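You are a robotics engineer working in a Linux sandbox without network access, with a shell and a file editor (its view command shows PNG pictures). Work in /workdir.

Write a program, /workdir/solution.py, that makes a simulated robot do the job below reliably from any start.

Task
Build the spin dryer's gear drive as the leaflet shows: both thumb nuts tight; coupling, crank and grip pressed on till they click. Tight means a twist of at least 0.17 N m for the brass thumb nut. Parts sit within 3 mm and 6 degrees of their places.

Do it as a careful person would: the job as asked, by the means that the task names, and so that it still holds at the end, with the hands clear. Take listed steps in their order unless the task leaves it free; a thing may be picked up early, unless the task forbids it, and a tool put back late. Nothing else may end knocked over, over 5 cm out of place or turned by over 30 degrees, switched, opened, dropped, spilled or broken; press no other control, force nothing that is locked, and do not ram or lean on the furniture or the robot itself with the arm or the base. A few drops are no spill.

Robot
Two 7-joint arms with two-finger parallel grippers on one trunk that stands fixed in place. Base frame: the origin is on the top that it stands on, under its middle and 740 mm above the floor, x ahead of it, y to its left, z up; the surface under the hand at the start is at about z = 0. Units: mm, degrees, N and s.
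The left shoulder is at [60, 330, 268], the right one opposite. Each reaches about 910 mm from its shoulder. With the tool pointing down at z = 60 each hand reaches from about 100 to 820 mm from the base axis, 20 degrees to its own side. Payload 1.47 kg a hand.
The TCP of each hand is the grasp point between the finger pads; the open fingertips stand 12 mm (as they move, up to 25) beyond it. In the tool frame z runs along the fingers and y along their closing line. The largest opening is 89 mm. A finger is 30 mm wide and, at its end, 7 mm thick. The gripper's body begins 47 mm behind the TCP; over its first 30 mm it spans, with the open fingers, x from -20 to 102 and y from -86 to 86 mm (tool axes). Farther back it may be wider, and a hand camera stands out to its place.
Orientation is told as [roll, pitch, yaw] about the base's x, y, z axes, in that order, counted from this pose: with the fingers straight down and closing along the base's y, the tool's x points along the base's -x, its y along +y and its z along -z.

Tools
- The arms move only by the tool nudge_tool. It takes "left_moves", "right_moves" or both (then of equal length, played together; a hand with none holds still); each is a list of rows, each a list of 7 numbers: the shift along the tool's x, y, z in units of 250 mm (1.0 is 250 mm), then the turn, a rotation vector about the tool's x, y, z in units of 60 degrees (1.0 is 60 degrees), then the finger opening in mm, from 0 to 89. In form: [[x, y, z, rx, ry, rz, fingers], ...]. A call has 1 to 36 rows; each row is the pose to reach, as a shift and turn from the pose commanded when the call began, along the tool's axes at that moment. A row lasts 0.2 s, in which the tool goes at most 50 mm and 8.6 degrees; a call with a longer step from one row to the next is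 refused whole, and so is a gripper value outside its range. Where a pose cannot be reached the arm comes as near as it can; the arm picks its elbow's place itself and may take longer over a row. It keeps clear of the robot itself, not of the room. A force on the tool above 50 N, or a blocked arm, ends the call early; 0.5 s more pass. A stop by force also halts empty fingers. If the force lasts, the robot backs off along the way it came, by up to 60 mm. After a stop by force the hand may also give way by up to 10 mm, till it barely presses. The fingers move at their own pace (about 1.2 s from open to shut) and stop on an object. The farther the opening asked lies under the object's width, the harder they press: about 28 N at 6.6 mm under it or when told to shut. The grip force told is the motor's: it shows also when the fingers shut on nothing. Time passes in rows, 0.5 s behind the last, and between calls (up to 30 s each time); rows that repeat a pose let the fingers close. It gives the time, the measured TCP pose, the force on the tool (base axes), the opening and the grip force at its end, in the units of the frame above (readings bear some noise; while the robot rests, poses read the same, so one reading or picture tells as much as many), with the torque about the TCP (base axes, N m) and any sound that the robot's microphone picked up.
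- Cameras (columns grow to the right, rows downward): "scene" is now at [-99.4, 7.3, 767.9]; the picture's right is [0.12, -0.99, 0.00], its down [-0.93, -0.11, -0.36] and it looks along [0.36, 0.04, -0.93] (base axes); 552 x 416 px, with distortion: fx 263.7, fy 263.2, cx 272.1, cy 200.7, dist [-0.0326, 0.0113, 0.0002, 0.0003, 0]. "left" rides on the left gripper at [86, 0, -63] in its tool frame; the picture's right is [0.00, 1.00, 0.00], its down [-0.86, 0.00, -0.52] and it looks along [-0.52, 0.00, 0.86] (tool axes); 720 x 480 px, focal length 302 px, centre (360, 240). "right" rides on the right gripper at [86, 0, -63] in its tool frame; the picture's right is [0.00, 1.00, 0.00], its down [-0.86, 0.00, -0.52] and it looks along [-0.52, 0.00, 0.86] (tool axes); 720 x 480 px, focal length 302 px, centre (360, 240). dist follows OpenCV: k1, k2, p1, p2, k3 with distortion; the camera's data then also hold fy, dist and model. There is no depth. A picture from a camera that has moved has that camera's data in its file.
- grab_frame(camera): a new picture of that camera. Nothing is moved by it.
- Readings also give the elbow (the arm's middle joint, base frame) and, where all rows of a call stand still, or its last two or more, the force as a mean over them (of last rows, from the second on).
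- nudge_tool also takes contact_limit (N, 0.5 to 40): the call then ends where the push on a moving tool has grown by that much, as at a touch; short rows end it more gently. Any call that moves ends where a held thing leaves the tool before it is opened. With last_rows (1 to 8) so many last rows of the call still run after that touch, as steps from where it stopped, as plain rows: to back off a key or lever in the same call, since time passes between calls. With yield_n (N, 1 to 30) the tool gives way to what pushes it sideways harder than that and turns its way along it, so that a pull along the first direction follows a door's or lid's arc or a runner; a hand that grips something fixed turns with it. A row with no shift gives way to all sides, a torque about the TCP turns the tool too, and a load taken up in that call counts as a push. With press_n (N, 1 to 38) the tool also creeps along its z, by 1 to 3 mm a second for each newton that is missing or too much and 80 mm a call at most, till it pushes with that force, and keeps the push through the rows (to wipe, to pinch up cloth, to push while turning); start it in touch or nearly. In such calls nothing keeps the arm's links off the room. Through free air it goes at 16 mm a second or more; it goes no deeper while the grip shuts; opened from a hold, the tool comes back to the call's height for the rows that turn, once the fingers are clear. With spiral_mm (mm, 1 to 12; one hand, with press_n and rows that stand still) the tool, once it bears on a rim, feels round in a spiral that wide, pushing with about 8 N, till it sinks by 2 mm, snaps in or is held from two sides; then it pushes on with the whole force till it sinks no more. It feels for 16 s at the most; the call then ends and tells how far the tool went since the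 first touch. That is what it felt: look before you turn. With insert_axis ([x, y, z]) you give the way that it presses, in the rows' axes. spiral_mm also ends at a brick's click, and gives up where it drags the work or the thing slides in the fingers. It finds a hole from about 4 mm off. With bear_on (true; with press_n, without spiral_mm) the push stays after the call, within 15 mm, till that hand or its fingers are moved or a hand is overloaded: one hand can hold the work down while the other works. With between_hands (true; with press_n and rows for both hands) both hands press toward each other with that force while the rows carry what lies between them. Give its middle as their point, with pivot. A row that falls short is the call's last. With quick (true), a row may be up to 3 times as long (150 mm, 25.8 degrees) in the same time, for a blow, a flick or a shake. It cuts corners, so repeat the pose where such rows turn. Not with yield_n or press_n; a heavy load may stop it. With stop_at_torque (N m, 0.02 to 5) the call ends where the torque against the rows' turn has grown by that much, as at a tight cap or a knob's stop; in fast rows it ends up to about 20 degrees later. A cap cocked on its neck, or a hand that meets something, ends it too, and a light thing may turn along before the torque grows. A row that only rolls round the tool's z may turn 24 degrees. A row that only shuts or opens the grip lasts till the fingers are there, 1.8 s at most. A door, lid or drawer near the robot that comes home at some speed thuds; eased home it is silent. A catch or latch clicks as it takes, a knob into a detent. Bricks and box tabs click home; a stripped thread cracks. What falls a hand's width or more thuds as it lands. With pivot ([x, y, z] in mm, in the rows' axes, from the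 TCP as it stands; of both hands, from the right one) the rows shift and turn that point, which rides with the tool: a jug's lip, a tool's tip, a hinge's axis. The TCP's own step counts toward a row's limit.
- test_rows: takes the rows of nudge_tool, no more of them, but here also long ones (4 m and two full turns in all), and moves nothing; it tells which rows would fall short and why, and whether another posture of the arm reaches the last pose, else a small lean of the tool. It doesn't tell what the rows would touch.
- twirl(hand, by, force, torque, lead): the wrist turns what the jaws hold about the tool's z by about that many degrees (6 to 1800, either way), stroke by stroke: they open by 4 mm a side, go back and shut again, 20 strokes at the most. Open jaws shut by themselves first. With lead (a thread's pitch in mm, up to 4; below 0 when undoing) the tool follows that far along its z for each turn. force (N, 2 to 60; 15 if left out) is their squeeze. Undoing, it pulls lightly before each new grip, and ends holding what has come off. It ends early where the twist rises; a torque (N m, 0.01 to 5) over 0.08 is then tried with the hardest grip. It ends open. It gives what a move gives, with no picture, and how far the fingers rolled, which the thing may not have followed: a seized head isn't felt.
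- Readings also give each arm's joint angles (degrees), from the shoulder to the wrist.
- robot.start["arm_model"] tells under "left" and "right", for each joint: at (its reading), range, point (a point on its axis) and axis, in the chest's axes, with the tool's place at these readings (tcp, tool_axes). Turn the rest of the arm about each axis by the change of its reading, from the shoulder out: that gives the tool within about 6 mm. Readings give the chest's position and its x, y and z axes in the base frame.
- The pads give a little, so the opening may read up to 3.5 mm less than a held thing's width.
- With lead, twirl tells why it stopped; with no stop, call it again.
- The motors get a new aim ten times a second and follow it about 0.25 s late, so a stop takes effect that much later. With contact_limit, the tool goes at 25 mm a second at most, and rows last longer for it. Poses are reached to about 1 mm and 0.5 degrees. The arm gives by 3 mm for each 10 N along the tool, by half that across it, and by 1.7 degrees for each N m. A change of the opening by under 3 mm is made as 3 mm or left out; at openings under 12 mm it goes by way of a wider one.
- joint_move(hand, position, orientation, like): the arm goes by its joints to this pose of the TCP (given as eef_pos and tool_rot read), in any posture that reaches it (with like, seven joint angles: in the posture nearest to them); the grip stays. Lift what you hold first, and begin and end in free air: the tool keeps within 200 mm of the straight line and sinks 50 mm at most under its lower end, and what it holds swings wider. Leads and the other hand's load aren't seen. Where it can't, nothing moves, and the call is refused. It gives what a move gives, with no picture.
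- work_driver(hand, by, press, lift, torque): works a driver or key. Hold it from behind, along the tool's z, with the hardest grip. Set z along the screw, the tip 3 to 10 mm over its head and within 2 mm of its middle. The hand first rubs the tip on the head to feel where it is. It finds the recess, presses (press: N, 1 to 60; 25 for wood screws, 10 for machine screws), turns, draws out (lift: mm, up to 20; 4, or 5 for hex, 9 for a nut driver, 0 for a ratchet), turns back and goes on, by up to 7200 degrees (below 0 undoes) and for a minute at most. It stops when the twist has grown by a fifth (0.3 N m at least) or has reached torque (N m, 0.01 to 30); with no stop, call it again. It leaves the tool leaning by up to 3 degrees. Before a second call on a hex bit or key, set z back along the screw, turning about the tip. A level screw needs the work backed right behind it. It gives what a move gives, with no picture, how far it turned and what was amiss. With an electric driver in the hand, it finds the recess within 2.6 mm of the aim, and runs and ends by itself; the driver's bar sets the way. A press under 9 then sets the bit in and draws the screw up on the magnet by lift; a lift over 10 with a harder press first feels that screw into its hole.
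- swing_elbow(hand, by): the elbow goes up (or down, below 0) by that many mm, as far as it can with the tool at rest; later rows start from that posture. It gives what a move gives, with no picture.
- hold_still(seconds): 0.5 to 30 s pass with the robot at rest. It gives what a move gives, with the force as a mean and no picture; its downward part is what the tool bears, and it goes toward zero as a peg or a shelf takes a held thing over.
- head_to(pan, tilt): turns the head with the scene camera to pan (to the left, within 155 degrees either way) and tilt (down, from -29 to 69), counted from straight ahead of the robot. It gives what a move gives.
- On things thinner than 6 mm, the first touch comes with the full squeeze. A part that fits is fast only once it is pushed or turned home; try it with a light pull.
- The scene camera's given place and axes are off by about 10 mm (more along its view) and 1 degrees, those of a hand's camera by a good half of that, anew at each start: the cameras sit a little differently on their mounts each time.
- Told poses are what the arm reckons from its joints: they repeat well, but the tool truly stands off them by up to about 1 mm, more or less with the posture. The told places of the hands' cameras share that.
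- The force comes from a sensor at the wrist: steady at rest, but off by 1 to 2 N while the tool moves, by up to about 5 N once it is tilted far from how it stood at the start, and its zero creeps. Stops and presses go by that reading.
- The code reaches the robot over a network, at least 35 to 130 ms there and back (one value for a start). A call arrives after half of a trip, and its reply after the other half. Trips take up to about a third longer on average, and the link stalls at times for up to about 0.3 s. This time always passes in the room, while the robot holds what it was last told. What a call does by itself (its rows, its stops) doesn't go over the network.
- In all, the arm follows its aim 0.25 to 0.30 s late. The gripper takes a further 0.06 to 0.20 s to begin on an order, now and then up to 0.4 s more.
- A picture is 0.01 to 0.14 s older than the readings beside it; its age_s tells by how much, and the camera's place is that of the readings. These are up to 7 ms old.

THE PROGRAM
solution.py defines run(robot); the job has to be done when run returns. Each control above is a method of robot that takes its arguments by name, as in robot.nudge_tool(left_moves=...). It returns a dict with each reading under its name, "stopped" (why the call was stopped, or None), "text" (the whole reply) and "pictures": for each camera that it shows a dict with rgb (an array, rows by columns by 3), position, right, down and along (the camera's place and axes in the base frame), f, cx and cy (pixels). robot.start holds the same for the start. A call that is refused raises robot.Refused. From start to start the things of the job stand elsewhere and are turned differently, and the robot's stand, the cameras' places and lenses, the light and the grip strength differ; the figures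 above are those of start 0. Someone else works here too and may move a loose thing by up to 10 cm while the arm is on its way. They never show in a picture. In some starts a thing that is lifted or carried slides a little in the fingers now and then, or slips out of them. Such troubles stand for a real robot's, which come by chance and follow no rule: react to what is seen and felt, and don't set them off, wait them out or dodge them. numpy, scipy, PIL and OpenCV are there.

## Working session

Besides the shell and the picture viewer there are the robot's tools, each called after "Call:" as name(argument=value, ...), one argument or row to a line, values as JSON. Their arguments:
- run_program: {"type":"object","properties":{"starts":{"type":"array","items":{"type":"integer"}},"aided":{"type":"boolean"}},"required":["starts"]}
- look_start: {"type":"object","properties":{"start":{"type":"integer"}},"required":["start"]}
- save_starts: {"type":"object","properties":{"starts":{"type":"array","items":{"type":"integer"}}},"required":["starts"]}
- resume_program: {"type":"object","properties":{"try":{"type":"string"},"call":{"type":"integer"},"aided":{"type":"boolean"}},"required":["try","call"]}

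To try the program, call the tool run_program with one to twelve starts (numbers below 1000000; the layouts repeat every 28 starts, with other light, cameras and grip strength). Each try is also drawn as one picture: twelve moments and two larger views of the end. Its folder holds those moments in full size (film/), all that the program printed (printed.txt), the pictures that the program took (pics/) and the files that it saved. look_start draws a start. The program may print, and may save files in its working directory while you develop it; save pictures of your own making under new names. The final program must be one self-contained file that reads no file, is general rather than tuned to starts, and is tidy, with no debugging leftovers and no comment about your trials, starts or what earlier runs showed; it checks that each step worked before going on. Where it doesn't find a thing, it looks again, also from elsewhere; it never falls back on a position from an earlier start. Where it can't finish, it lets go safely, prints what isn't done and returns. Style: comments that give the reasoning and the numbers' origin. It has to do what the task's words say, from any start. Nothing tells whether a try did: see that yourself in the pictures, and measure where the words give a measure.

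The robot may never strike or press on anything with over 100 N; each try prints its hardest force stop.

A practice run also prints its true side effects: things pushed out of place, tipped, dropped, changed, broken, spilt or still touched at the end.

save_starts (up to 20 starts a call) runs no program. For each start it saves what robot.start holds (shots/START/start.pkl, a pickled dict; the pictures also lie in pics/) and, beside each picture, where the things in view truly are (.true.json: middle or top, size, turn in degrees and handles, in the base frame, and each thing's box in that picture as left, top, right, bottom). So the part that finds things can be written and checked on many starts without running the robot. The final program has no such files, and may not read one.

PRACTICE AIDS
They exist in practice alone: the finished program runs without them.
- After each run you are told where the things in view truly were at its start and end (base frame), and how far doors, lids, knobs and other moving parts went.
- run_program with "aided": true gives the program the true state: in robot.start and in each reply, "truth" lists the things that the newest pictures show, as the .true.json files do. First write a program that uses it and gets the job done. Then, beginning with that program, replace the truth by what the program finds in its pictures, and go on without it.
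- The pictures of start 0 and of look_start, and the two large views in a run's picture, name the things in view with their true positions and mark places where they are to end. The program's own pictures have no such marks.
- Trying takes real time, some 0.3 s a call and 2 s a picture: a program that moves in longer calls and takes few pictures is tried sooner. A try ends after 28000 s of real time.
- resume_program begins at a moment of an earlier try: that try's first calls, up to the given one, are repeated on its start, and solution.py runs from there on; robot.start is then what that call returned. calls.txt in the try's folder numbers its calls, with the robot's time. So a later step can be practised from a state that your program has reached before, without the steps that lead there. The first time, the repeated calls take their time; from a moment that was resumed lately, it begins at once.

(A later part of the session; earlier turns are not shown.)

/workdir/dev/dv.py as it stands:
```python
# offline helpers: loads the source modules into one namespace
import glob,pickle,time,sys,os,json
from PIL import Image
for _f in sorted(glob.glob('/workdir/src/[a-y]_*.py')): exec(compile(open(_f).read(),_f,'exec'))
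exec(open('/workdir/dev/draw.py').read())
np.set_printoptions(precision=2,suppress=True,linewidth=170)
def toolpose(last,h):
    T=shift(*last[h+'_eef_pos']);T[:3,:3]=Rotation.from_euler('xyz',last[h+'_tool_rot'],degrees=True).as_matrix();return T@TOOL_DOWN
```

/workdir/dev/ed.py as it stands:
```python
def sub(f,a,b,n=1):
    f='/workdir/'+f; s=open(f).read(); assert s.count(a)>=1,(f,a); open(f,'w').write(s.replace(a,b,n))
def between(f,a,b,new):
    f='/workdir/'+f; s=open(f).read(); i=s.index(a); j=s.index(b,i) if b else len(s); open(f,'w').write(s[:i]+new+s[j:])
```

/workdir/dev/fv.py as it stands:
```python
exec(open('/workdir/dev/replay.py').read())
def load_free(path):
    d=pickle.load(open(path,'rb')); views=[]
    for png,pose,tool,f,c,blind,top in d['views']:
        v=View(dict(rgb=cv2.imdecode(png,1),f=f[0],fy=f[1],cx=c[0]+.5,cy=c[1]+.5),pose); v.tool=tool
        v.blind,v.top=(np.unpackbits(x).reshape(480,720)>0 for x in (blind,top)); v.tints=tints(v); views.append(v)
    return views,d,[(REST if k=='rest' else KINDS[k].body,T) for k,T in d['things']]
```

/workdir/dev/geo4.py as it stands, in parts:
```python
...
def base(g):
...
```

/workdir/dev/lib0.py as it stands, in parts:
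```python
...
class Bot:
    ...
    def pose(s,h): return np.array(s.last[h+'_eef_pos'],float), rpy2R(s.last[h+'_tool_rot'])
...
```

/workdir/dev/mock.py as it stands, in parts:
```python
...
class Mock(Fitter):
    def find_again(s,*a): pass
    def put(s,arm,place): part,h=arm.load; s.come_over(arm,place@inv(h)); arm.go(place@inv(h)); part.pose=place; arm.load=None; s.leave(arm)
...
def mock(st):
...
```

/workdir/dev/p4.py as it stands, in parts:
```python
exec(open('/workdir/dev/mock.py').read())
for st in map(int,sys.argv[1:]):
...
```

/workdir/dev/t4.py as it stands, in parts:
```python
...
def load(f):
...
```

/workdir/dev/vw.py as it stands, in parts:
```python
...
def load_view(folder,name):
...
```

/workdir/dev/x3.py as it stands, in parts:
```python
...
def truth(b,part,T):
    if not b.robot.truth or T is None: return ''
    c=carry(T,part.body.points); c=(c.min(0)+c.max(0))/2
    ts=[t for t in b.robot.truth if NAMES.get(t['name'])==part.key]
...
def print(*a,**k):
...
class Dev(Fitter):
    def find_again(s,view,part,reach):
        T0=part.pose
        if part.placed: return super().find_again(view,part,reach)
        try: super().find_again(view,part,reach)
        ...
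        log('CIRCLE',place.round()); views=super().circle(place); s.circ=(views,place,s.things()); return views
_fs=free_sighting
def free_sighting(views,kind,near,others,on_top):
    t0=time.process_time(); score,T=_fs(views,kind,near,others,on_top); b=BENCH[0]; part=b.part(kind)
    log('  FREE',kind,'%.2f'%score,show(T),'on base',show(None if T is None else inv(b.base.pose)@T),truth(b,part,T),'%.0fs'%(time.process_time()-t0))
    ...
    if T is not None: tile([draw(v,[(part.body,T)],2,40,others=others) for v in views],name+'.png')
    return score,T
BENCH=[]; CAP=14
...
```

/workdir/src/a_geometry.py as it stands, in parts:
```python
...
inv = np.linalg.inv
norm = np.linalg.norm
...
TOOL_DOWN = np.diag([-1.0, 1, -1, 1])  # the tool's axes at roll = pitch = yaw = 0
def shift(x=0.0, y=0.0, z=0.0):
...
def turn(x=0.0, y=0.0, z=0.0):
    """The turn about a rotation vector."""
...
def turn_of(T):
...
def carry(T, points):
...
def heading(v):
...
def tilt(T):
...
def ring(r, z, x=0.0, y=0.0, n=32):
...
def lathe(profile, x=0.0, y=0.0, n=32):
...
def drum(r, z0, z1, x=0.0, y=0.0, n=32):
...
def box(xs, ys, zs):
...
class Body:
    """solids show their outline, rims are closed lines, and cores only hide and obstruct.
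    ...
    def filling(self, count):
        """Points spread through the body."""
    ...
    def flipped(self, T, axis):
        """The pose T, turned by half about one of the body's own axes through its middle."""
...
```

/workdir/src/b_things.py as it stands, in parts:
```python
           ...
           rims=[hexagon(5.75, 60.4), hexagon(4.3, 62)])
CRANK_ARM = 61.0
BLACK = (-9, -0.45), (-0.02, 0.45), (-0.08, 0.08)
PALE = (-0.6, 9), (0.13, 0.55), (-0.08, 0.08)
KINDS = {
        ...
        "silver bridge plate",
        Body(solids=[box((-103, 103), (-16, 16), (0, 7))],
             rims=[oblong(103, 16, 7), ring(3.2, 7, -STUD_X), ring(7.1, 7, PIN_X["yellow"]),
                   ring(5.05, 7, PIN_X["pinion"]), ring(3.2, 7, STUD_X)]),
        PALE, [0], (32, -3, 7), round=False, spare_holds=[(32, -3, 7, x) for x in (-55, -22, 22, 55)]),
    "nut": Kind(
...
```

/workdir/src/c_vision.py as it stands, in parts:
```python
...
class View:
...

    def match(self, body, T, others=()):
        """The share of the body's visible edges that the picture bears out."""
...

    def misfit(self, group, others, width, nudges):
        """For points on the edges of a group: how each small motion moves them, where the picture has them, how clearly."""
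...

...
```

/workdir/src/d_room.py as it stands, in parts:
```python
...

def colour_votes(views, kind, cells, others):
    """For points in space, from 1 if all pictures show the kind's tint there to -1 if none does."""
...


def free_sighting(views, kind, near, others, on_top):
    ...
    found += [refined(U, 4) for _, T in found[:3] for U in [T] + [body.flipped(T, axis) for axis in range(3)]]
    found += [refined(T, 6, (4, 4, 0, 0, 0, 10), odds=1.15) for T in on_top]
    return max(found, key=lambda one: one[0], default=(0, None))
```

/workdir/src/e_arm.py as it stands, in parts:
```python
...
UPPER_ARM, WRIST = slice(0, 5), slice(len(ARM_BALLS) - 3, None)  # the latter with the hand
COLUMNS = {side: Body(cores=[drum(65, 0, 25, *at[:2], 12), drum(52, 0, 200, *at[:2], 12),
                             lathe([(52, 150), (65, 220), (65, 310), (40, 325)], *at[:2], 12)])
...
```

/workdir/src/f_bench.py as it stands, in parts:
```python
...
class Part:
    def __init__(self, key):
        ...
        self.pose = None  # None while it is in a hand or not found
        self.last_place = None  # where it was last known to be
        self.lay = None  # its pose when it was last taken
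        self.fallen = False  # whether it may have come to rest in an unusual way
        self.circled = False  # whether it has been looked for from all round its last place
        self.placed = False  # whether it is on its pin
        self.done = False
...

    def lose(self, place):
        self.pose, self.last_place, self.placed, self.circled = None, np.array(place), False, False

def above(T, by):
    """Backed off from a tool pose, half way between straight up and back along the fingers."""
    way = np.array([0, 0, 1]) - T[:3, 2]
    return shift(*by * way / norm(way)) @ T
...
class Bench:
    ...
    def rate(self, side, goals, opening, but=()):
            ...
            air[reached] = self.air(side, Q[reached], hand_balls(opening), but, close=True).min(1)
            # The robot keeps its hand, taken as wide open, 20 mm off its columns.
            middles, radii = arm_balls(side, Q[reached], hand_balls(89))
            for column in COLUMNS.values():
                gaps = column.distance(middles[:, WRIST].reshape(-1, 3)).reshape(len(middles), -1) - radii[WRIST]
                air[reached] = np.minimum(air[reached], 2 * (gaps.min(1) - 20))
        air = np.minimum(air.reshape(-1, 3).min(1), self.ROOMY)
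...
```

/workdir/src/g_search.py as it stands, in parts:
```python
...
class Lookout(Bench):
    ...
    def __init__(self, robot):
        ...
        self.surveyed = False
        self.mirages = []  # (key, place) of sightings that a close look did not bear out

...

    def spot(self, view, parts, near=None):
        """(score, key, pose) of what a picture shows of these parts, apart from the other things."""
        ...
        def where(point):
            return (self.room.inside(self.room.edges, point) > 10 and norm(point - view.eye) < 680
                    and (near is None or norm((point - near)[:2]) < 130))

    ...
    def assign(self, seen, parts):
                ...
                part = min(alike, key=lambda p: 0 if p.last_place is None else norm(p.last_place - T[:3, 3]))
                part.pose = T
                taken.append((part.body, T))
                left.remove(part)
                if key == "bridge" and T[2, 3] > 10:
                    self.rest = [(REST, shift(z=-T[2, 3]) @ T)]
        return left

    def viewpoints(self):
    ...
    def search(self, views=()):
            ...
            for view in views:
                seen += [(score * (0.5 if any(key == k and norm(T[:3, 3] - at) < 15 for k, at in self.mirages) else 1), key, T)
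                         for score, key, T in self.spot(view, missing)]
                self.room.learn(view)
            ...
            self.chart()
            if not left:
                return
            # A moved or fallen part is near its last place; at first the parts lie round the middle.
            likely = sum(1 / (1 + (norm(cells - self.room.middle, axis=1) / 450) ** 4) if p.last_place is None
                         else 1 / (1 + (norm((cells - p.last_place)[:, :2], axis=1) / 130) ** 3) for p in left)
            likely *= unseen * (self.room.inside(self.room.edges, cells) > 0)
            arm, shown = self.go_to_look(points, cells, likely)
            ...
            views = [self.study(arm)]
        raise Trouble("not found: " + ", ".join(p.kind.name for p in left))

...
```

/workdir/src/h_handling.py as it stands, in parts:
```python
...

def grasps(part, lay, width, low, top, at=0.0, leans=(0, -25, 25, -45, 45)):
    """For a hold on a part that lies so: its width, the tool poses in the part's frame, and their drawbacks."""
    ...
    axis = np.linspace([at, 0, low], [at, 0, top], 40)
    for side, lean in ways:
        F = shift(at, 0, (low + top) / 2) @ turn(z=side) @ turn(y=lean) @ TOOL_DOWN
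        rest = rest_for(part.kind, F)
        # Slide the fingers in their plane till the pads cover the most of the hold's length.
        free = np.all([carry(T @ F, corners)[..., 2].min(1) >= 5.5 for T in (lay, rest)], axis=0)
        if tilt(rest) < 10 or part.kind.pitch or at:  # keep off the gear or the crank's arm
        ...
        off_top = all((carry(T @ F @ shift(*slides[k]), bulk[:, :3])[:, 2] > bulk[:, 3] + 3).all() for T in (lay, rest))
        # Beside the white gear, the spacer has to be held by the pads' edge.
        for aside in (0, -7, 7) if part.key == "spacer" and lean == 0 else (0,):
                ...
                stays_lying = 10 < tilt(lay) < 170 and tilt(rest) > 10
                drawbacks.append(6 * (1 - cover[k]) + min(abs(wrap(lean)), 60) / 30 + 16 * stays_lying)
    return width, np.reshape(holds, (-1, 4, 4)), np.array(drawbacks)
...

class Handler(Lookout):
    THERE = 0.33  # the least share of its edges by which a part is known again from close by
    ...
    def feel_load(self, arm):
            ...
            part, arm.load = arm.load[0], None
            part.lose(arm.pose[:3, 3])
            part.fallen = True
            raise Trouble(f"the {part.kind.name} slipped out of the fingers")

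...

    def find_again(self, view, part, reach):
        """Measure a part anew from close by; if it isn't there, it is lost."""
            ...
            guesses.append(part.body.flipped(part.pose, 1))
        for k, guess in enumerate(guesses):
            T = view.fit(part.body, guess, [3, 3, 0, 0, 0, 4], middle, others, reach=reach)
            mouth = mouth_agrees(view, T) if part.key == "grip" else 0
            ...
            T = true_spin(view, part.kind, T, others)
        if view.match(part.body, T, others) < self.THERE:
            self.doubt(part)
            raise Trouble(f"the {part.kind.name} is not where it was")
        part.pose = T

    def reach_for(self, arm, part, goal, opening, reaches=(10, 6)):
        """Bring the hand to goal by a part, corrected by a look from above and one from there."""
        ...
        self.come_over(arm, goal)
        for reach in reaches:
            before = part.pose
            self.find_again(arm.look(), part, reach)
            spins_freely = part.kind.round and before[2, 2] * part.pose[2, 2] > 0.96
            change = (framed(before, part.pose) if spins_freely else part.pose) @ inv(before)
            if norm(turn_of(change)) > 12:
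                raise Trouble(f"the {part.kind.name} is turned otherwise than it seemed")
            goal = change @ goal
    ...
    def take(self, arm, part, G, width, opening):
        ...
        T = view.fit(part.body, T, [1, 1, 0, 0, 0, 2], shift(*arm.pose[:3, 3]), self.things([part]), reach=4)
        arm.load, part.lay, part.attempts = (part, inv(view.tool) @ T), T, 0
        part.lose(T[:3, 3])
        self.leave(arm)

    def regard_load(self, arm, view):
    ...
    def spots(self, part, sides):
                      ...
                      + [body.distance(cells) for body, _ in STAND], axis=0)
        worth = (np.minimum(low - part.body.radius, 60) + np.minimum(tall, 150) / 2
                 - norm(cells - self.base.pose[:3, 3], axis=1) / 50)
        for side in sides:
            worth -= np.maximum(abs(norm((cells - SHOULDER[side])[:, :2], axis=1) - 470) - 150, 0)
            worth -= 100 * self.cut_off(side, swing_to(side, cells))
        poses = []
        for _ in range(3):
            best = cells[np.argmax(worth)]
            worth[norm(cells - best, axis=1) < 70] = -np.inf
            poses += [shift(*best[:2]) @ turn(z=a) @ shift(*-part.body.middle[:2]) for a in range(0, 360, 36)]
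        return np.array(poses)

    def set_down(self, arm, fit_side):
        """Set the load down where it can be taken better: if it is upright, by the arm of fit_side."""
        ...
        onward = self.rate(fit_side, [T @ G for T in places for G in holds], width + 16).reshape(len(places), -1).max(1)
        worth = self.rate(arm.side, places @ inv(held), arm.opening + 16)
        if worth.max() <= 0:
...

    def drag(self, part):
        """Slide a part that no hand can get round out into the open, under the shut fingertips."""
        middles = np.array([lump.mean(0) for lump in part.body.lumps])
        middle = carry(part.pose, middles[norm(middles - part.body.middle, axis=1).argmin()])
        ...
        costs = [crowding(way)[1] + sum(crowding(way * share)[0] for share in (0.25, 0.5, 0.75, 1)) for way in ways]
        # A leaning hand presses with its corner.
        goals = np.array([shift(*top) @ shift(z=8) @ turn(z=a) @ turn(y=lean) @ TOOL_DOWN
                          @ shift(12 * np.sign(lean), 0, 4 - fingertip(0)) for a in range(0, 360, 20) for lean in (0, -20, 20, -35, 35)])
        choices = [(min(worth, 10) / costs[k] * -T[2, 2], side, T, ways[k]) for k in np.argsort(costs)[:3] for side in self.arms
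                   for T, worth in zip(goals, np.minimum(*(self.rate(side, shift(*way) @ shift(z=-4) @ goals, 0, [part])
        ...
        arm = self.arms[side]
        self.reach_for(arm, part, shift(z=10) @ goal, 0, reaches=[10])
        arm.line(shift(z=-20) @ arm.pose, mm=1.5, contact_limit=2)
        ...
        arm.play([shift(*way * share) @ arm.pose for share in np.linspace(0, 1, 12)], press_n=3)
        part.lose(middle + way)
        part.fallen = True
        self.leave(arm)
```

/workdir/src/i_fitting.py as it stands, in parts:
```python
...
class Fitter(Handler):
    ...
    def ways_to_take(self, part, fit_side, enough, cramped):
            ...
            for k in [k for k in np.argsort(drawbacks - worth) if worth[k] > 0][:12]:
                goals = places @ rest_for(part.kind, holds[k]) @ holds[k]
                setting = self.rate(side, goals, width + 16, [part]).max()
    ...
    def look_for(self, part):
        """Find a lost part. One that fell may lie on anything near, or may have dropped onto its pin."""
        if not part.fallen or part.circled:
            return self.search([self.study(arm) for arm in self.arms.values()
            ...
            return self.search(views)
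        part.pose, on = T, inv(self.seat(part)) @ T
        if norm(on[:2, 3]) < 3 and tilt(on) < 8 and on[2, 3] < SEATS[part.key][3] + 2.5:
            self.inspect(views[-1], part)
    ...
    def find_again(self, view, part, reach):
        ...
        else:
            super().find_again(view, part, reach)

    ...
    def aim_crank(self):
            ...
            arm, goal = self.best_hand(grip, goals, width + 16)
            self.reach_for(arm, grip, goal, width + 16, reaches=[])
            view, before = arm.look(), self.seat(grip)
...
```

```bash
cd /workdir && python - <<'E'
exec(open('dev/ed.py').read())
# 1 keep-out
sub('src/e_arm.py','''COLUMNS = {side: Body(cores=[drum(65, 0, 25, *at[:2], 12), drum(52, 0, 200, *at[:2], 12),''',
'''COLUMNS = {side: Body(cores=[lathe([(65, 0), (65, 85), (52, 115)], *at[:2], 12), drum(52, 0, 200, *at[:2], 12),''')
sub('src/f_bench.py','''            # The robot keeps its hand, taken as wide open, 20 mm off its columns.
            middles, radii = arm_balls(side, Q[reached], hand_balls(89))''','''            # The robot itself keeps its hand 23 mm off its columns.
            middles, radii = arm_balls(side, Q[reached], hand_balls(opening))''')
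sub('src/f_bench.py','2 * (gaps.min(1) - 20))','2 * (gaps.min(1) - 24))')
f='src/h_handling.py'
sub(f,'''        middles = np.array([lump.mean(0) for lump in part.body.lumps])''','''        middles = np.array([(lump.min(0) + lump.max(0)) / 2 for lump in part.body.lumps])''')
between(f,'''        # A leaning hand presses with its corner.''','''        choices = [(min(worth, 10)''','''        goals, tips = [], box((-12, 12), (-3.5, 3.5), [fingertip(0) - 4])
        for a, lean, roll in itertools.product(range(0, 360, 20), (0, 20, 35), (0, 90, 180, 270)):
            T = turn(z=a) @ turn(y=lean) @ turn(z=roll) @ TOOL_DOWN
            corners = carry(T, tips)  # a leaning hand presses with its lower edge
            goals.append(shift(*top + [0, 0, 8] - corners[corners[:, 2] < corners[:, 2].min() + 1].mean(0)) @ T)
''')
# 4 raised release
sub(f,'''def grasps(part, lay''','''def hovering(rest, G, width):
    """That pose, raised as far as the fingers at G need to stay off the top."""
    return shift(z=max(0, 5.5 - carry(rest @ G, finger_corners(width))[:, 2].min())) @ rest


def grasps(part, lay''')
between(f,'''        free = np.all([carry(T @ F, corners)''','''        # Beside the white gear''','''        own, lying, resting = (carry(T @ F, corners)[..., 2].min(1) for T in (np.eye(4), lay, rest))
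        drop = np.maximum(5.5 - resting, 0)
        free = (lying >= 5.5) & (drop <= 7 * stubby)
        if not stubby and (tilt(rest) < 10 or part.kind.pitch or at):  # keep off the gear or the crank's arm
            free &= own > low + 3.99
        x, _, z = np.moveaxis(carry(inv(F), axis) - slides[:, None], -1, 0)
        cover = ((abs(x) < 12) & (z < tip - 2) & (z > tip - 45)).mean(1) * free
        k = np.argmax(cover - 0.005 * abs(slides[:, 0]) - 0.03 * drop)
        off_top = all((carry(T @ F @ shift(*slides[k]), bulk[:, :3])[:, 2] > bulk[:, 3] + 3).all()
                      for T in (lay, shift(z=drop[k]) @ rest))
''')
sub(f,'''    for side, lean in ways:
''','''    # A part much shorter than a finger is wide can only be turned over if it is let go a little above the top.
    stubby = part.kind.round and part.kind.hold[2] < 15 and tilt(lay) > 10
    for side, lean in ways:
''')
sub(f,''' + 16 * stays_lying)''',''' + 16 * stays_lying + drop[k] / 3)''')
between(f,'''        worth = (np.minimum(low - part.body.radius, 60)''','''        for side in sides:''','''        here = part.last_place if part.pose is None else part.pose[:3, 3]
        way = sum(norm((cells - end)[:, :2], axis=1) for end in (here, self.base.pose[:3, 3]))
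        worth = np.minimum(low - part.body.radius, 50) + np.minimum(tall, 140) / 2 - way / 25
''')
between(f,'''        poses = []
        for _ in range(3):''','''    def set_down''','''        poses = []
        for _ in range(4):
            best = cells[np.argmax(worth)]
            worth[norm(cells - best, axis=1) < 90] = -np.inf
            poses += [shift(*best[:2]) @ turn(z=a) @ shift(*-part.body.middle[:2]) for a in range(0, 360, 36)]
        return np.array([T for T in poses if gap(part.body, T, self.things([part])) > 10] or poses)

''')
between(f,'''        worth = self.rate(arm.side, places @ inv(held), arm.opening + 16)''','''    def drag(''','''        worth = self.rate(arm.side, [hovering(T, inv(held), arm.opening) @ inv(held) for T in places], arm.opening + 16)
        if worth.max() <= 0:
            raise Trouble(f"there is no place for the {part.kind.name}")
        merit = np.minimum(worth, onward.clip(0, 16)) + worth / 10 - norm((places - self.base.pose)[:, :2, 3], axis=1) / 150
        self.put(arm, places[np.argmax(np.where(worth > 0, merit, -np.inf))])

    def put(self, arm, place):
        """Lower the load till it touches. If that is early, it sat otherwise than thought and has to be looked for."""
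        part = arm.load[0]

        def goal(up=0):
            return shift(z=up) @ hovering(place, inv(arm.load[1]), arm.opening) @ inv(arm.load[1])

        self.come_over(arm, goal())
        for up, speed, force in (20, 5, 6), (6, 4, 6), (-8, 1.5, 3):
            arm.line(goal(up), mm=speed, degrees=4, contact_limit=force)
            self.feel_load(arm)
            if arm.stopped:
                break
            if up == 20:
                self.regard_load(arm, arm.look())
        part.pose, part.trail = place, []
        if abs((arm.pose - goal())[2, 3]) > 4:
            part.lose(place[:3, 3], fallen=True)
        arm.load = None
        arm.set_fingers(arm.opening + 16)
        self.leave(arm)

''')
sub(f,'''            part.lose(arm.pose[:3, 3])
            part.fallen = True
''','''            part.lose(arm.pose[:3, 3], fallen=True)
''')
sub(f,'''        part.lose(middle + way)
        part.fallen = True
''','''        part.lose(middle + way, fallen=True)
''')
sub(f,'''        arm.load, part.lay, part.attempts = (part, inv(view.tool) @ T), T, 0
''','''        arm.load, part.lay, part.attempts, part.trail = (part, inv(view.tool) @ T), T, 0, []
''')
# 2, 3 find_again
sub(f,'''class Handler(Lookout):''','''def true_length(view, T, others):
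    """Slide the bridge along its length, either way round, till its holes fit the picture."""
    U = max((T @ shift(x) @ turn(z=a) for x in range(-100, 101) for a in (0, 180)), key=lambda U: view.support(HOLES, U, others))
    return view.fit(KINDS["bridge"].body, U, [2, 1, 0, 0, 0, 1], others=others, reach=4)


class Handler(Lookout):''')
between(f,'''    def find_again(self, view, part, reach):''','''        for k, guess in enumerate''','''    def find_again(self, view, part, first):
        """Measure a part anew, at first from above and then from between the fingers; if it isn't there, it is lost."""
        others, middle = self.things([part]), shift(*carry(part.pose, part.body.middle))
        guesses, fits = [part.pose], []
        if part.kind.two_ended and (part.fallen or part.key == "grip"):
            guesses.append(part.body.flipped(part.pose, 1))
''')
sub(f,'middle, others, reach=reach)','middle, others, reach=10 if first else 6)')
sub(f,'''        if view.match(part.body, T, others) < self.THERE:
            self.doubt(part)
            raise Trouble(f"the {part.kind.name} is not where it was")
        part.pose = T
''','''        if part.key == "bridge" and first:
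            T = true_length(view, T, others)
        # Between the fingers it lies in their shadow.
        if view.match(HOLES if part.key == "bridge" else part.body, T, others) < self.THERE * (1 if first else 0.65):
            self.doubt(part)
            raise Trouble(f"the {part.kind.name} is not where it was")
        self.settle(part, T)
''')
sub(f,'opening, reaches=(10, 6)):','opening, looks=2):')
sub(f,'''        for reach in reaches:
            before = part.pose
            self.find_again(arm.look(), part, reach)''','''        for k in range(looks):
            before = part.pose
            self.find_again(arm.look(), part, first=k == 0)''')
sub(f,'''            if norm(turn_of(change)) > 12:
                raise Trouble(f"the {part.kind.name} is turned otherwise than it seemed")''','''            if norm(turn_of(change)) > 12 or norm((change @ goal - goal)[:2, 3]) > 15:
                raise Trouble(f"the {part.kind.name} lies otherwise than it seemed")''')
f='src/b_things.py'
sub(f,'''CRANK_ARM = 61.0
''','''PLANK = box((-103, 103), (-16, 16), (0, 7))
HOLES = Body(rims=[ring(3.2, 7, -STUD_X), ring(7.1, 7, PIN_X["yellow"]), ring(5.05, 7, PIN_X["pinion"]), ring(3.2, 7, STUD_X)],
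             cores=[PLANK])  # the bridge's
CRANK_ARM = 61.0
''')
between(f,'''        Body(solids=[box((-103, 103)''','''        PALE, [0], (32''','''        Body(solids=[PLANK], rims=[oblong(103, 16, 7), *HOLES.rims]),
''')
f='src/c_vision.py'
between(f,'''    def match(self''','''    def misfit''','''    def agreement(self, body, T, others):
        """For points on the body's visible edges, from 0 to 1: how well the picture bears them out."""
        points, normals = self.contour(body, T, others)
        if len(points) < 10:
            return np.zeros(1)
        offset, strength = self.edges(self.project(points), normals, 2.0)
        return strength * np.exp(-(offset / 0.8) ** 2)

    def match(self, body, T, others=()):
        return float(self.agreement(body, T, others).mean())

    def support(self, body, T, others=()):
        """The same by length instead of by share, beyond what chance gives."""
        return float((self.agreement(body, T, others) - 0.15).sum())

''')
f='src/a_geometry.py'
s=open(f).read().rstrip()+'''


def gap(body, T, things):
    """About the least distance from a body to any of these (body, pose)."""
    points = carry(T, np.vstack([body.points, body.filling(200)]))
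    return min((min(other.distance(carry(inv(U), points)).min(), body.distance(carry(inv(T) @ U, other.points)).min())
                for other, U in things), default=np.inf)

'''
open(f,'w').write(s)
# 6 free sighting
f='src/d_room.py'
between(f,'def colour_votes','''    for _ in range(3):
        peak''','''def tint_signs(view, kind, others):
    """For each pixel 1 if it may show that kind, -1 if it doesn't, and 0 if there is no telling."""
    tint = tinted(view, kind)
    signs = np.float32(2 * tint - 1) * ~view.blind
    for cover in (view.cover([thing]) for thing in others):  # it may be behind them, or look like them
        signs[cover & (~tint | (tint[cover].sum() > 0.4 * cover.sum()))] = 0
    # Seen from anywhere, a convex lump shows half its surface at the most; the leaflet is far larger.
    area = sum(ConvexHull(lump).area for lump in KINDS[kind].body.lumps) * (view.f[0] / (view.eye[2] - 80)) ** 2
    _, labels, stats, _ = cv2.connectedComponentsWithStats(np.uint8(signs > 0))
    signs[(stats[labels, cv2.CC_STAT_AREA] > area) & (signs > 0)] = 0
    return signs


def free_sightings(views, kind, near, others, on_top):
    """(score, pose) for a part that may lie anyhow on or against the others, from pictures all round near.

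    on_top are sightings of it at rest on the top.
    """
    body, corner, cell = KINDS[kind].body, np.r_[near[:2] - 200, -4], 4
    signs, inside, found = [tint_signs(view, kind, others) for view in views], body.filling(80) - body.middle, []

    def votes_at(points):
        return np.mean([map_coordinates(sign, np.moveaxis(view.project(points)[..., ::-1], -1, 0), order=1)
                        for view, sign in zip(views, signs)], axis=0)

    cells = corner + cell * np.moveaxis(np.mgrid[:100, :100, :34], 0, -1)
    votes = votes_at(cells)
    mass = uniform_filter(np.clip(votes - 0.25, 0, 1), int(min(body.radius, 60) / cell) * 2 + 1)

    def fill(turns, places):
        at = (inside @ turns.swapaxes(-1, -2) + places[..., None, :] - corner) / cell
        return map_coordinates(votes, np.moveaxis(at, -1, 0), order=1, cval=-1).mean(-1)

    def refined(T, reach, sigma=(4, 4, 4, 20, 20, 20), odds=1.0):
        T = views[0].fit(body, T, sigma, shift(*carry(T, body.middle)), others, reach=reach, also=views[1:])
        edges = np.mean([view.match(body, T, others) for view in views])
        score = odds * edges * np.clip(votes_at(carry(T, inside + body.middle)).mean() + 0.3, 0, 1)
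        floor = carry(T, body.points)[:, 2].min()
        if abs(floor) < 5:
            return score, shift(z=-floor) @ T
        return score * (1 if floor > 0 and gap(body, T, others) < 5 else 0.4), T  # nothing floats

''')
between(f,'''    found += [refined(T, 6, (4, 4, 0, 0, 0, 10)''',None,'''    return found + [refined(T, 6, *how) for T in on_top for how in ((), ((4, 4, 2, 0, 0, 10), 1.1))]
''')
f='src/f_bench.py'
sub(f,'''        self.last_place = None  # where it was last known to be
''','''        self.trail = []  # where it was, or seemed to be, since it was last taken or set down
        self.circled = []  # the places that were looked at from all round since it was lost
''')
sub(f,'''        self.circled = False  # whether it has been looked for from all round its last place
''','')
between(f,'    def lose(self, place):','\n\ndef above','''    @property
    def last_place(self):
        return self.trail[-1] if self.trail else None

    def lose(self, place, fallen=False):
        self.trail.append(np.array(place))
        self.pose, self.placed, self.circled, self.fallen = None, False, [], self.fallen or fallen
''')
f='src/g_search.py'
sub(f,'''                part.pose = T
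                taken.append((part.body, T))
                left.remove(part)
                if key == "bridge" and T[2, 3] > 10:
                    self.rest = [(REST, shift(z=-T[2, 3]) @ T)]
        return left
''','''                self.settle(part, T)
                taken.append((part.body, T))
                left.remove(part)
        return left

    def settle(self, part, T):
        part.pose = T
        if part.key == "bridge" and part.lay is None and T[2, 3] > 10:
            self.rest = [(REST, shift(z=-T[2, 3]) @ T)]

    def credit(self, key, T):
        """A sighting counts half where one has been wrong before."""
        return 0.5 if any(key == k and norm(T[:3, 3] - at) < 15 for k, at in self.mirages) else 1
''')
sub(f,'''                seen += [(score * (0.5 if any(key == k and norm(T[:3, 3] - at) < 15 for k, at in self.mirages) else 1), key, T)
                         for score, key, T in self.spot(view, missing)]''','''                seen += [(score * self.credit(key, T), key, T) for score, key, T in self.spot(view, missing)]''')
between(f,'''            likely = sum(1 / (1 + (norm(cells - self.room.middle''','''            likely *= unseen''','''            likely = sum(1 / (1 + (norm((cells - at)[:, :2], axis=1) / (self.range if p.trail else 450)) ** 3)
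                         for p in left for at in p.trail or [self.room.middle])
''')
sub(f,'''            if not left:
                return
''','''            if not left:
                self.range = 130
                return
''')
sub(f,'''        raise Trouble("not found: "''','''        self.range *= 3
        raise Trouble("not found: "''')
sub(f,'''        self.mirages = []  #''','''        self.range = 130  # how far from its last places a part is expected; it grows while searches fail
        self.mirages = []  #''')
sub(f,'''    def spot(self, view, parts, near=None):''','''    def spot(self, view, parts):''')
sub(f,'''            return (self.room.inside(self.room.edges, point) > 10 and norm(point - view.eye) < 680
                    and (near is None or norm((point - near)[:2]) < 130))''','''            return self.room.inside(self.room.edges, point) > -10 and norm(point - view.eye) < 680''')
f='src/i_fitting.py'
sub(f,'goals = places @ rest_for(part.kind, holds[k]) @ holds[k]','goals = places @ hovering(rest_for(part.kind, holds[k]), holds[k], width) @ holds[k]')
between(f,'''        if not part.fallen or part.circled:''','''        part.pose, on = T, inv''','''        places = [at for at in [*part.trail[::-1], self.base.pose[:3, 3]]
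                  if part.fallen and all(norm((at - done)[:2]) > 90 for done in part.circled)]
        if not places:
            part.circled = []
            return self.search([self.study(arm) for arm in self.arms.values()
                                if part.trail and norm(arm.pose[:3, 3] - part.last_place) < 300])
        part.circled.append(places[0])
        views = self.circle(places[0])
        on_top = [(score * self.credit(key, T), key, T) for view in views for score, key, T in self.spot(view, [part])]
        found = free_sightings(views, part.key, places[0], self.things(), [T for *_, T in on_top])
        score, T = max(((score * self.credit(part.key, T), T) for score, T in found), key=lambda one: one[0], default=(0, None))
        if score < self.SURE:  # if it has rolled far, only one picture may show it
            self.assign([one for one in on_top if one[0] > self.SURE], [part])
            return
''')
sub(f,'''            part.lose(T[:3, 3])
            part.fallen = True
''','''            part.lose(T[:3, 3], fallen=True)
''')
sub(f,'def find_again(self, view, part, reach):','def find_again(self, view, part, first):')
sub(f,'super().find_again(view, part, reach)','super().find_again(view, part, first)')
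sub(f,'reaches=[10]','looks=1'); sub(f,'reaches=[]','looks=0'); sub('src/h_handling.py','reaches=[10]','looks=1')
f='dev/x3.py'
sub(f,'def find_again(s,view,part,reach):','def find_again(s,view,part,first):'); sub(f,'find_again(view,part,reach)','find_again(view,part,first)',2)
sub(f,'_fs=free_sighting\ndef free_sighting(','_fs=free_sightings\ndef free_sightings(')
sub(f,'score,T=_fs(views,kind,near,others,on_top);','res=_fs(views,kind,near,others,on_top); score,T=max(res,key=lambda o:o[0],default=(0,None));')
sub(f,'    return score,T','    return res')
E
cat > dev/g4.py <<'E'
exec(open('/workdir/dev/vw.py').read())
for p in sorted(glob.glob(f'runs/*/*_bridge_seen.pkl')):
    f=p.split('/')[1]; n=p.split('/')[-1][:-4]; v,d=load_view(f,n); T=d['items'][0]; t0=time.time(); U=true_length(v,T,[])
    print(f[-9:],n[:3],'%.2f %.2f'%(v.match(HOLES,T),v.match(HOLES,U)),(inv(T)@U)[0,3].round(1),round(heading((inv(T)@U)[:,0])),end=' | ')
print(time.time()-t0)
E
python dev/g4.py; cat > dev/g5.py <<'E'
exec(open('/workdir/dev/fv.py').read())
for p in sorted(sum((glob.glob(f'runs/{a}*/*_free.pkl') for a in sys.argv[1:]),[])):
    views,d,o=load_free(p); t0=time.time(); r=sorted(free_sightings(views,d['kind'],d['near'],o,d['on_top']),key=lambda x:-x[0]); body=KINDS[d['kind']].body
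    ts=[t for t in d['truth'] if NAMES.get(t['name'])==d['kind']]
    if not r: print(p[5:],'none',[t['centre'] for t in ts]); continue
    s,T=r[0]; c=carry(T,body.points); c=(c.min(0)+c.max(0))/2
    print(p[5:],'%.2f'%s,'t%.0f'%tilt(T),[((c-t['centre']).round(1),t['tilt']) for t in ts],'%.0fs'%(time.time()-t0))
E
python dev/g5.py 028
```

```text
028_start13/075_white_free.pkl 0.73 t0 [(array([0.2, 0.6, 0. ]), 0)] 6s
028_start13/095_white_free.pkl 0.65 t0 [(array([-0.3, -0.3,  0. ]), 0)] 5s
028_start13/207_nut_free.pkl 0.78 t0 [(array([-0.4,  0.4, -0.5]), 0)] 3s
028_start16/154_spacer_free.pkl 0.79 t90 [(array([-0.1,  0.2,  0. ]), 90)] 1s
028_start16/202_spacer_free.pkl 0.42 t90 [(array([0.7, 0.6, 0. ]), 90)] 1s
028_start8/042_pinion_free.pkl 0.61 t98 [(array([-2.6,  2.4,  3. ]), 98)] 4s
028_start8/355_crank_free.pkl 0.44 t0 [(array([ 1.8, -1.4, -0.3]), 0)] 3s
028_start9/311_crank_free.pkl 0.41 t4 [(array([-2.2, -0.1, -2.8]), 8)] 4s
028_start9/606_crank_free.pkl 0.66 t0 [(array([-1.2, -1.3, -0.2]), 0)] 4sTraceback (most recent call last):
  File "/workdir/dev/g4.py", line 3, in <module>
    f=p.split('/')[1]; n=p.split('/')[-1][:-4]; v,d=load_view(f,n); T=d['items'][0]; t0=time.time(); U=true_length(v,T,[])
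                                                    ~~~~~~~~~^^^^^
  File "<string>", line 4, in load_view
FileNotFoundError: [Errno 2] No such file or directory: '/workdir/runs/020_start0/tape.pkl'
```

```bash
cd /workdir && rm -rf runs/020* && sed -i 's/c=carry(T,part.body.points); c=(c.min(0)+c.max(0))\/2/c=carry(T,part.body.middle)/' dev/x3.py && sed -i 's/c=carry(T,body.points); c=(c.min(0)+c.max(0))\/2/c=carry(T,body.middle)/' dev/g5.py && python dev/g4.py; cat > dev/p7.py <<'E'
# every kind in every rest: does the plan end in a mount?
exec(open('/workdir/dev/mock.py').read())
st=int(sys.argv[1]); b=mock(st); b.find_sectors(); rng=np.random.default_rng(st)
for a in b.arms.values(): a.opening=50
for p in b.parts:
    if p.pose is None: p.pose=b.seat(p)@turn(z=b.spins(p)[0]); p.placed=True; continue
    home=carry(p.pose,p.body.middle); extra={'nut':[38],'crank':[180,150,-150],'bridge':[90],'spacer':[180],'white':[180],'pinion':[180],'yellow':[180]}.get(p.key,[])
    rests=p.kind.rests[1:]+[shift(z=-carry(turn(x=a),p.body.points)[:,2].min())@turn(x=a) for a in extra]
    if p.key=='bridge': home=b.spots(p,['left','right'])[0][:3,3]
    for R in rests:
        T=turn(z=rng.uniform(0,360))@R; p.pose=shift(*(home-carry(T,p.body.middle))[:2])@T; p.placed=p.done=False; p.fallen=True; OUT.clear(); b.shunned=[]
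        for k in range(10):
            try: b.advance(p)
            except Trouble as e: OUT.append("[%s]"%str(e)[4:30]); b.shunned.append(b.errand); [b.leave(a) for a in b.arms.values()]
            except Exception as e: OUT.append(repr(e)[:30]); break
            if p.done: break
        for a in b.arms.values(): a.load=None
        print(st,p.key,'%.0f'%tilt(R),*OUT,'' if p.done else 'FAIL',flush=True)
    p.pose=b.seat(p)@turn(z=b.spins(p)[0]); p.placed=True
E
export OMP_NUM_THREADS=1; python dev/p7.py 1 > /tmp/a & python dev/p7.py 6 > /tmp/b; wait; cat /tmp/a /tmp/b
```

```text
5_start10 121 0.75 0.74 0.0 0 | 5_start10 123 0.36 0.37 0.0 0 | 5_start11 105 0.77 0.77 0.0 0 | 5_start11 107 0.41 0.41 0.0 0 | 5_start12 113 0.62 0.62 0.0 0 | 5_start12 115 0.45 0.45 -0.0 0 | 25_start4 125 0.82 0.82 -0.0 0 | 25_start4 127 0.54 0.54 0.0 0 | 25_start5 127 0.62 0.62 0.0 0 | 25_start5 129 0.41 0.41 -0.0 0 | 25_start8 119 0.57 0.57 -0.0 0 | 25_start8 121 0.46 0.46 -0.0 0 | 25_start9 134 0.64 0.64 -0.0 0 | 25_start9 136 0.41 0.41 -0.0 0 | 8_start10 112 0.78 0.77 0.0 0 | 8_start10 114 0.40 0.40 0.0 0 | 8_start13 159 0.55 0.55 -0.0 0 | 8_start13 161 0.34 0.34 0.0 0 | 8_start24 154 0.09 0.66 39.0 0 | 8_start24 156 0.10 0.48 38.5 0 | 8_start24 197 0.11 0.63 40.3 0 | 8_start24 199 0.10 0.40 40.6 0 | 28_start5 117 0.65 0.64 0.0 0 | 28_start5 119 0.37 0.37 0.0 0 | 28_start7 126 0.74 0.74 -0.0 0 | 28_start7 128 0.46 0.46 0.0 0 | 28_start8 175 0.56 0.56 -0.0 0 | 28_start8 177 0.41 0.41 -0.0 0 | 28_start9 129 0.58 0.58 0.0 0 | 28_start9 131 0.34 0.34 -0.0 0 | 0.20139217376708984
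1 pinion 98 r22/91 TypeError("Mock.find_again() g FAIL
1 pinion 180 TypeError("Mock.find_again() g FAIL
1 white 129 TypeError("Mock.find_again() g FAIL
1 white 180 TypeError("Mock.find_again() g FAIL
1 spacer 90 r26/83 TypeError("Mock.find_again() g FAIL
1 spacer 180 r22/124 TypeError("Mock.find_again() g FAIL
1 yellow 113 TypeError("Mock.find_again() g FAIL
1 yellow 180 TypeError("Mock.find_again() g FAIL
1 bridge 0 r19 TypeError("Mock.find_again() g FAIL
1 bridge 90 TypeError("Mock.find_again() g FAIL
1 nut 90 r13/55 TypeError("Mock.find_again() g FAIL
1 nut 180 r26/152 TypeError("Mock.find_again() g FAIL
1 nut 38 r26/10 TypeError("Mock.find_again() g FAIL
1 nut 90 l16/55 TypeError("Mock.find_again() g FAIL
1 nut 180 r26/152 TypeError("Mock.find_again() g FAIL
1 nut 38 r26 TypeError("Mock.find_again() g FAIL
1 coupling 90 r26/69 TypeError("Mock.find_again() g FAIL
1 coupling 180 r26/152 TypeError("Mock.find_again() g FAIL
1 crank 90 l12/90 TypeError("Mock.find_again() g FAIL
1 crank 0 r21/45 TypeError("Mock.find_again() g FAIL
1 crank 180 TypeError("Mock.find_again() g FAIL
1 crank 150 TypeError("Mock.find_again() g FAIL
1 crank 150 TypeError("Mock.find_again() g FAIL
1 grip 0 r16 TypeError("Mock.find_again() g FAIL
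1 grip 180 r26/152 TypeError("Mock.find_again() g FAIL
6 pinion 98 r17/91 TypeError("Mock.find_again() g FAIL
6 pinion 180 TypeError("Mock.find_again() g FAIL
6 white 129 TypeError("Mock.find_again() g FAIL
6 white 180 TypeError("Mock.find_again() g FAIL
6 spacer 90 r26/97 TypeError("Mock.find_again() g FAIL
6 spacer 180 r16/117 TypeError("Mock.find_again() g FAIL
6 yellow 113 r26/106 TypeError("Mock.find_again() g FAIL
6 yellow 180 TypeError("Mock.find_again() g FAIL
6 bridge 0 r18 TypeError("Mock.find_again() g FAIL
6 bridge 90 TypeError("Mock.find_again() g FAIL
6 nut 90 r26/55 TypeError("Mock.find_again() g FAIL
6 nut 180 l23/117 TypeError("Mock.find_again() g FAIL
6 nut 38 r23 TypeError("Mock.find_again() g FAIL
6 nut 90 r8/41 TypeError("Mock.find_again() g FAIL
6 nut 180 l20/124 TypeError("Mock.find_again() g FAIL
6 nut 38 l20/38 TypeError("Mock.find_again() g FAIL
6 coupling 90 l26/62 TypeError("Mock.find_again() g FAIL
6 coupling 180 l26/152 TypeError("Mock.find_again() g FAIL
6 crank 90 r21/90 TypeError("Mock.find_again() g FAIL
6 crank 0 r9 TypeError("Mock.find_again() g FAIL
6 crank 180 TypeError("Mock.find_again() g FAIL
6 crank 150 TypeError("Mock.find_again() g FAIL
6 crank 150 TypeError("Mock.find_again() g FAIL
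6 grip 0 l24/25 TypeError("Mock.find_again() g FAIL
6 grip 180 l26/124 TypeError("Mock.find_again() g FAIL
```

```bash
cd /workdir && python - <<'E'
exec(open('dev/ed.py').read())
sub('dev/mock.py','def find_again(s,*a): pass','def find_again(s,*a,**k): pass')
sub('src/g_search.py','''    def settle(self, part, T):
        part.pose = T
''','''    def settle(self, part, T):
        part.pose = part.body.flipped(T, 1) if part.key == "spacer" and tilt(T) > 100 else T  # its ends are alike
''')
sub('src/i_fitting.py','''        part.pose, on = T, inv(self.seat(part)) @ T
''','''        self.settle(part, T)
        on = inv(self.seat(part)) @ part.pose
''')
sub('dev/p7.py',"'spacer':[180],",""); sub('dev/p7.py',",'pinion':[180],'yellow':[180]","")
E
export OMP_NUM_THREADS=1; python dev/p7.py 1 > /tmp/a & python dev/p7.py 6 > /tmp/b; wait; cat /tmp/a /tmp/b | cut -c1-150
```

```text
1 pinion 98 r22/91 r17/28 r17 M16 
1 white 129 r14/87 ValueError('zero-size array to FAIL
1 white 180 DRAGr[-30.  17.] DRAGr[ 0. 35.] DRAGr[18. 30.] DRAGr[30. 18.] DRAGr[-30. -17.] DRAGr[30. 18.] DRAGr[-30. -17.] DRAGr[30. 18.] DRAGr[-30. -
1 spacer 90 l12/62 [left arm finds no free way] r17 M8 
1 yellow 113 r25/85 r13/50 r18 M21 
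1 bridge 0 r19 M20 
1 bridge 90 DRAGr[  9. -34.] DRAGr[ 25. -25.] DRAGr[ 25. -25.] DRAGr[34.  9.] DRAGr[35.  0.] DRAGr[-34.  -9.] DRAGr[35.  0.] DRAGr[-34.   9.] DRAGr[34
1 nut 90 r23/69 r14 M13 s168 
1 nut 180 r26/152 l13/62 [left arm finds no free way] r16 M13 s168 
1 nut 38 r26 r14 M13 s168 
1 nut 90 l14/62 [left arm finds no free way] r16 M13 s168 
1 nut 180 r26/152 [left arm finds no free way] l17/69 r16 M13 s168 
1 nut 38 r26 r16 M13 s168 
1 coupling 90 r19/55 r16 M23 
1 coupling 180 r26/152 r26/69 r18 M23 
1 crank 90 l14/27 r15 M25 
1 crank 0 r19/25 r16 M25 
1 crank 180 DRAGr[ -3. -33.] DRAGr[-12. -31.] DRAGr[ -3. -33.] DRAGr[ 27. -15.] DRAGr[-34.  20.] DRAGr[ 27. -15.] DRAGr[-34.  20.] DRAGr[-28. -22.] DR
1 crank 150 DRAGl[ -5. -29.] DRAGr[ -5. -29.] DRAGr[-23. -24.] DRAGr[-14. -28.] DRAGr[29. 15.] DRAGr[-30. -19.] DRAGr[25. 23.] DRAGr[-30. -19.] DRAGr[
1 crank 150 DRAGl[  6. -30.] DRAGr[ -3. -29.] DRAGr[-18. -20.] DRAGr[-11. -26.] DRAGr[-27.  -4.] DRAGr[31. 29.] DRAGr[-18. -20.] DRAGr[-24. -13.] DRAG
1 grip 0 r16 M26 
1 grip 180 r26/152 r23/69 r23 M26 
6 pinion 98 r17/91 r26/91 r26/91 r26/91 r26/91 FAIL
6 white 129 DRAGl[  8. -35.] DRAGl[-10. -35.] l14/87 ValueError('zero-size array to FAIL
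6 white 180 DRAGl[  9. -34.] DRAGl[ -9. -34.] DRAGl[-34.  -9.] DRAGl[-35.   0.] DRAGl[-34.  -9.] DRAGr[-30. -18.] DRAGr[-18. -30.] DRAGr[-18. -30.] DR
6 spacer 90 r26/55 l26 M10 
6 yellow 113 l24/85 l26/85 l6/50 l23 M23 
6 bridge 0 r20 r25 r25 r25 r25 FAIL
6 bridge 90 DRAGr[-30.  18.] DRAGl[-30.  18.] DRAGr[-25.  25.] DRAGr[-30. -18.] DRAGr[ 9. 34.] DRAGr[-18. -30.] DRAGr[ -9. -34.] DRAGr[18. 30.] DRAGr[
6 nut 90 r17/90 r15/34 r21 M14 s168 
6 nut 180 l22/117 r26/62 r20 M14 s168 
6 nut 38 r26 r21 M14 s168 
6 nut 90 r7/41 r14 M13 s168 
6 nut 180 l24/124 l26/62 l20 M16 s168 
6 nut 38 l26/45 l24 M16 s168 
6 coupling 90 l26/62 l20 M26 
6 coupling 180 l26/152 l13/62 l26 M26 
6 crank 90 l25/97 l13/41 l18 M26 
6 crank 0 r8 M25 
6 crank 180 DRAGl[ 10. -30.] DRAGl[ 10. -30.] DRAGl[ 10. -30.] DRAGl[ 10. -30.] DRAGl[-16.  34.] DRAGl[ 10. -30.] DRAGl[ 10. -30.] DRAGl[ 10. -30.] DR
6 crank 150 DRAGl[ 17. -33.] DRAGl[  8. -34.] DRAGl[  8. -34.] DRAGl[  8. -34.] DRAGl[ 17. -33.] DRAGl[  8. -34.] DRAGr[ 17. -33.] DRAGr[  8. -34.] DR
6 crank 150 DRAGl[  8. -26.] DRAGl[  8. -26.] DRAGl[  8. -26.] DRAGl[  8. -26.] DRAGl[  8. -26.] DRAGl[  8. -26.] DRAGl[ -1. -27.] DRAGl[ 17. -23.] DR
6 grip 0 l24/25 r23 M26 
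6 grip 180 l26/124 l26/111 r16/62 r22 M26 
```

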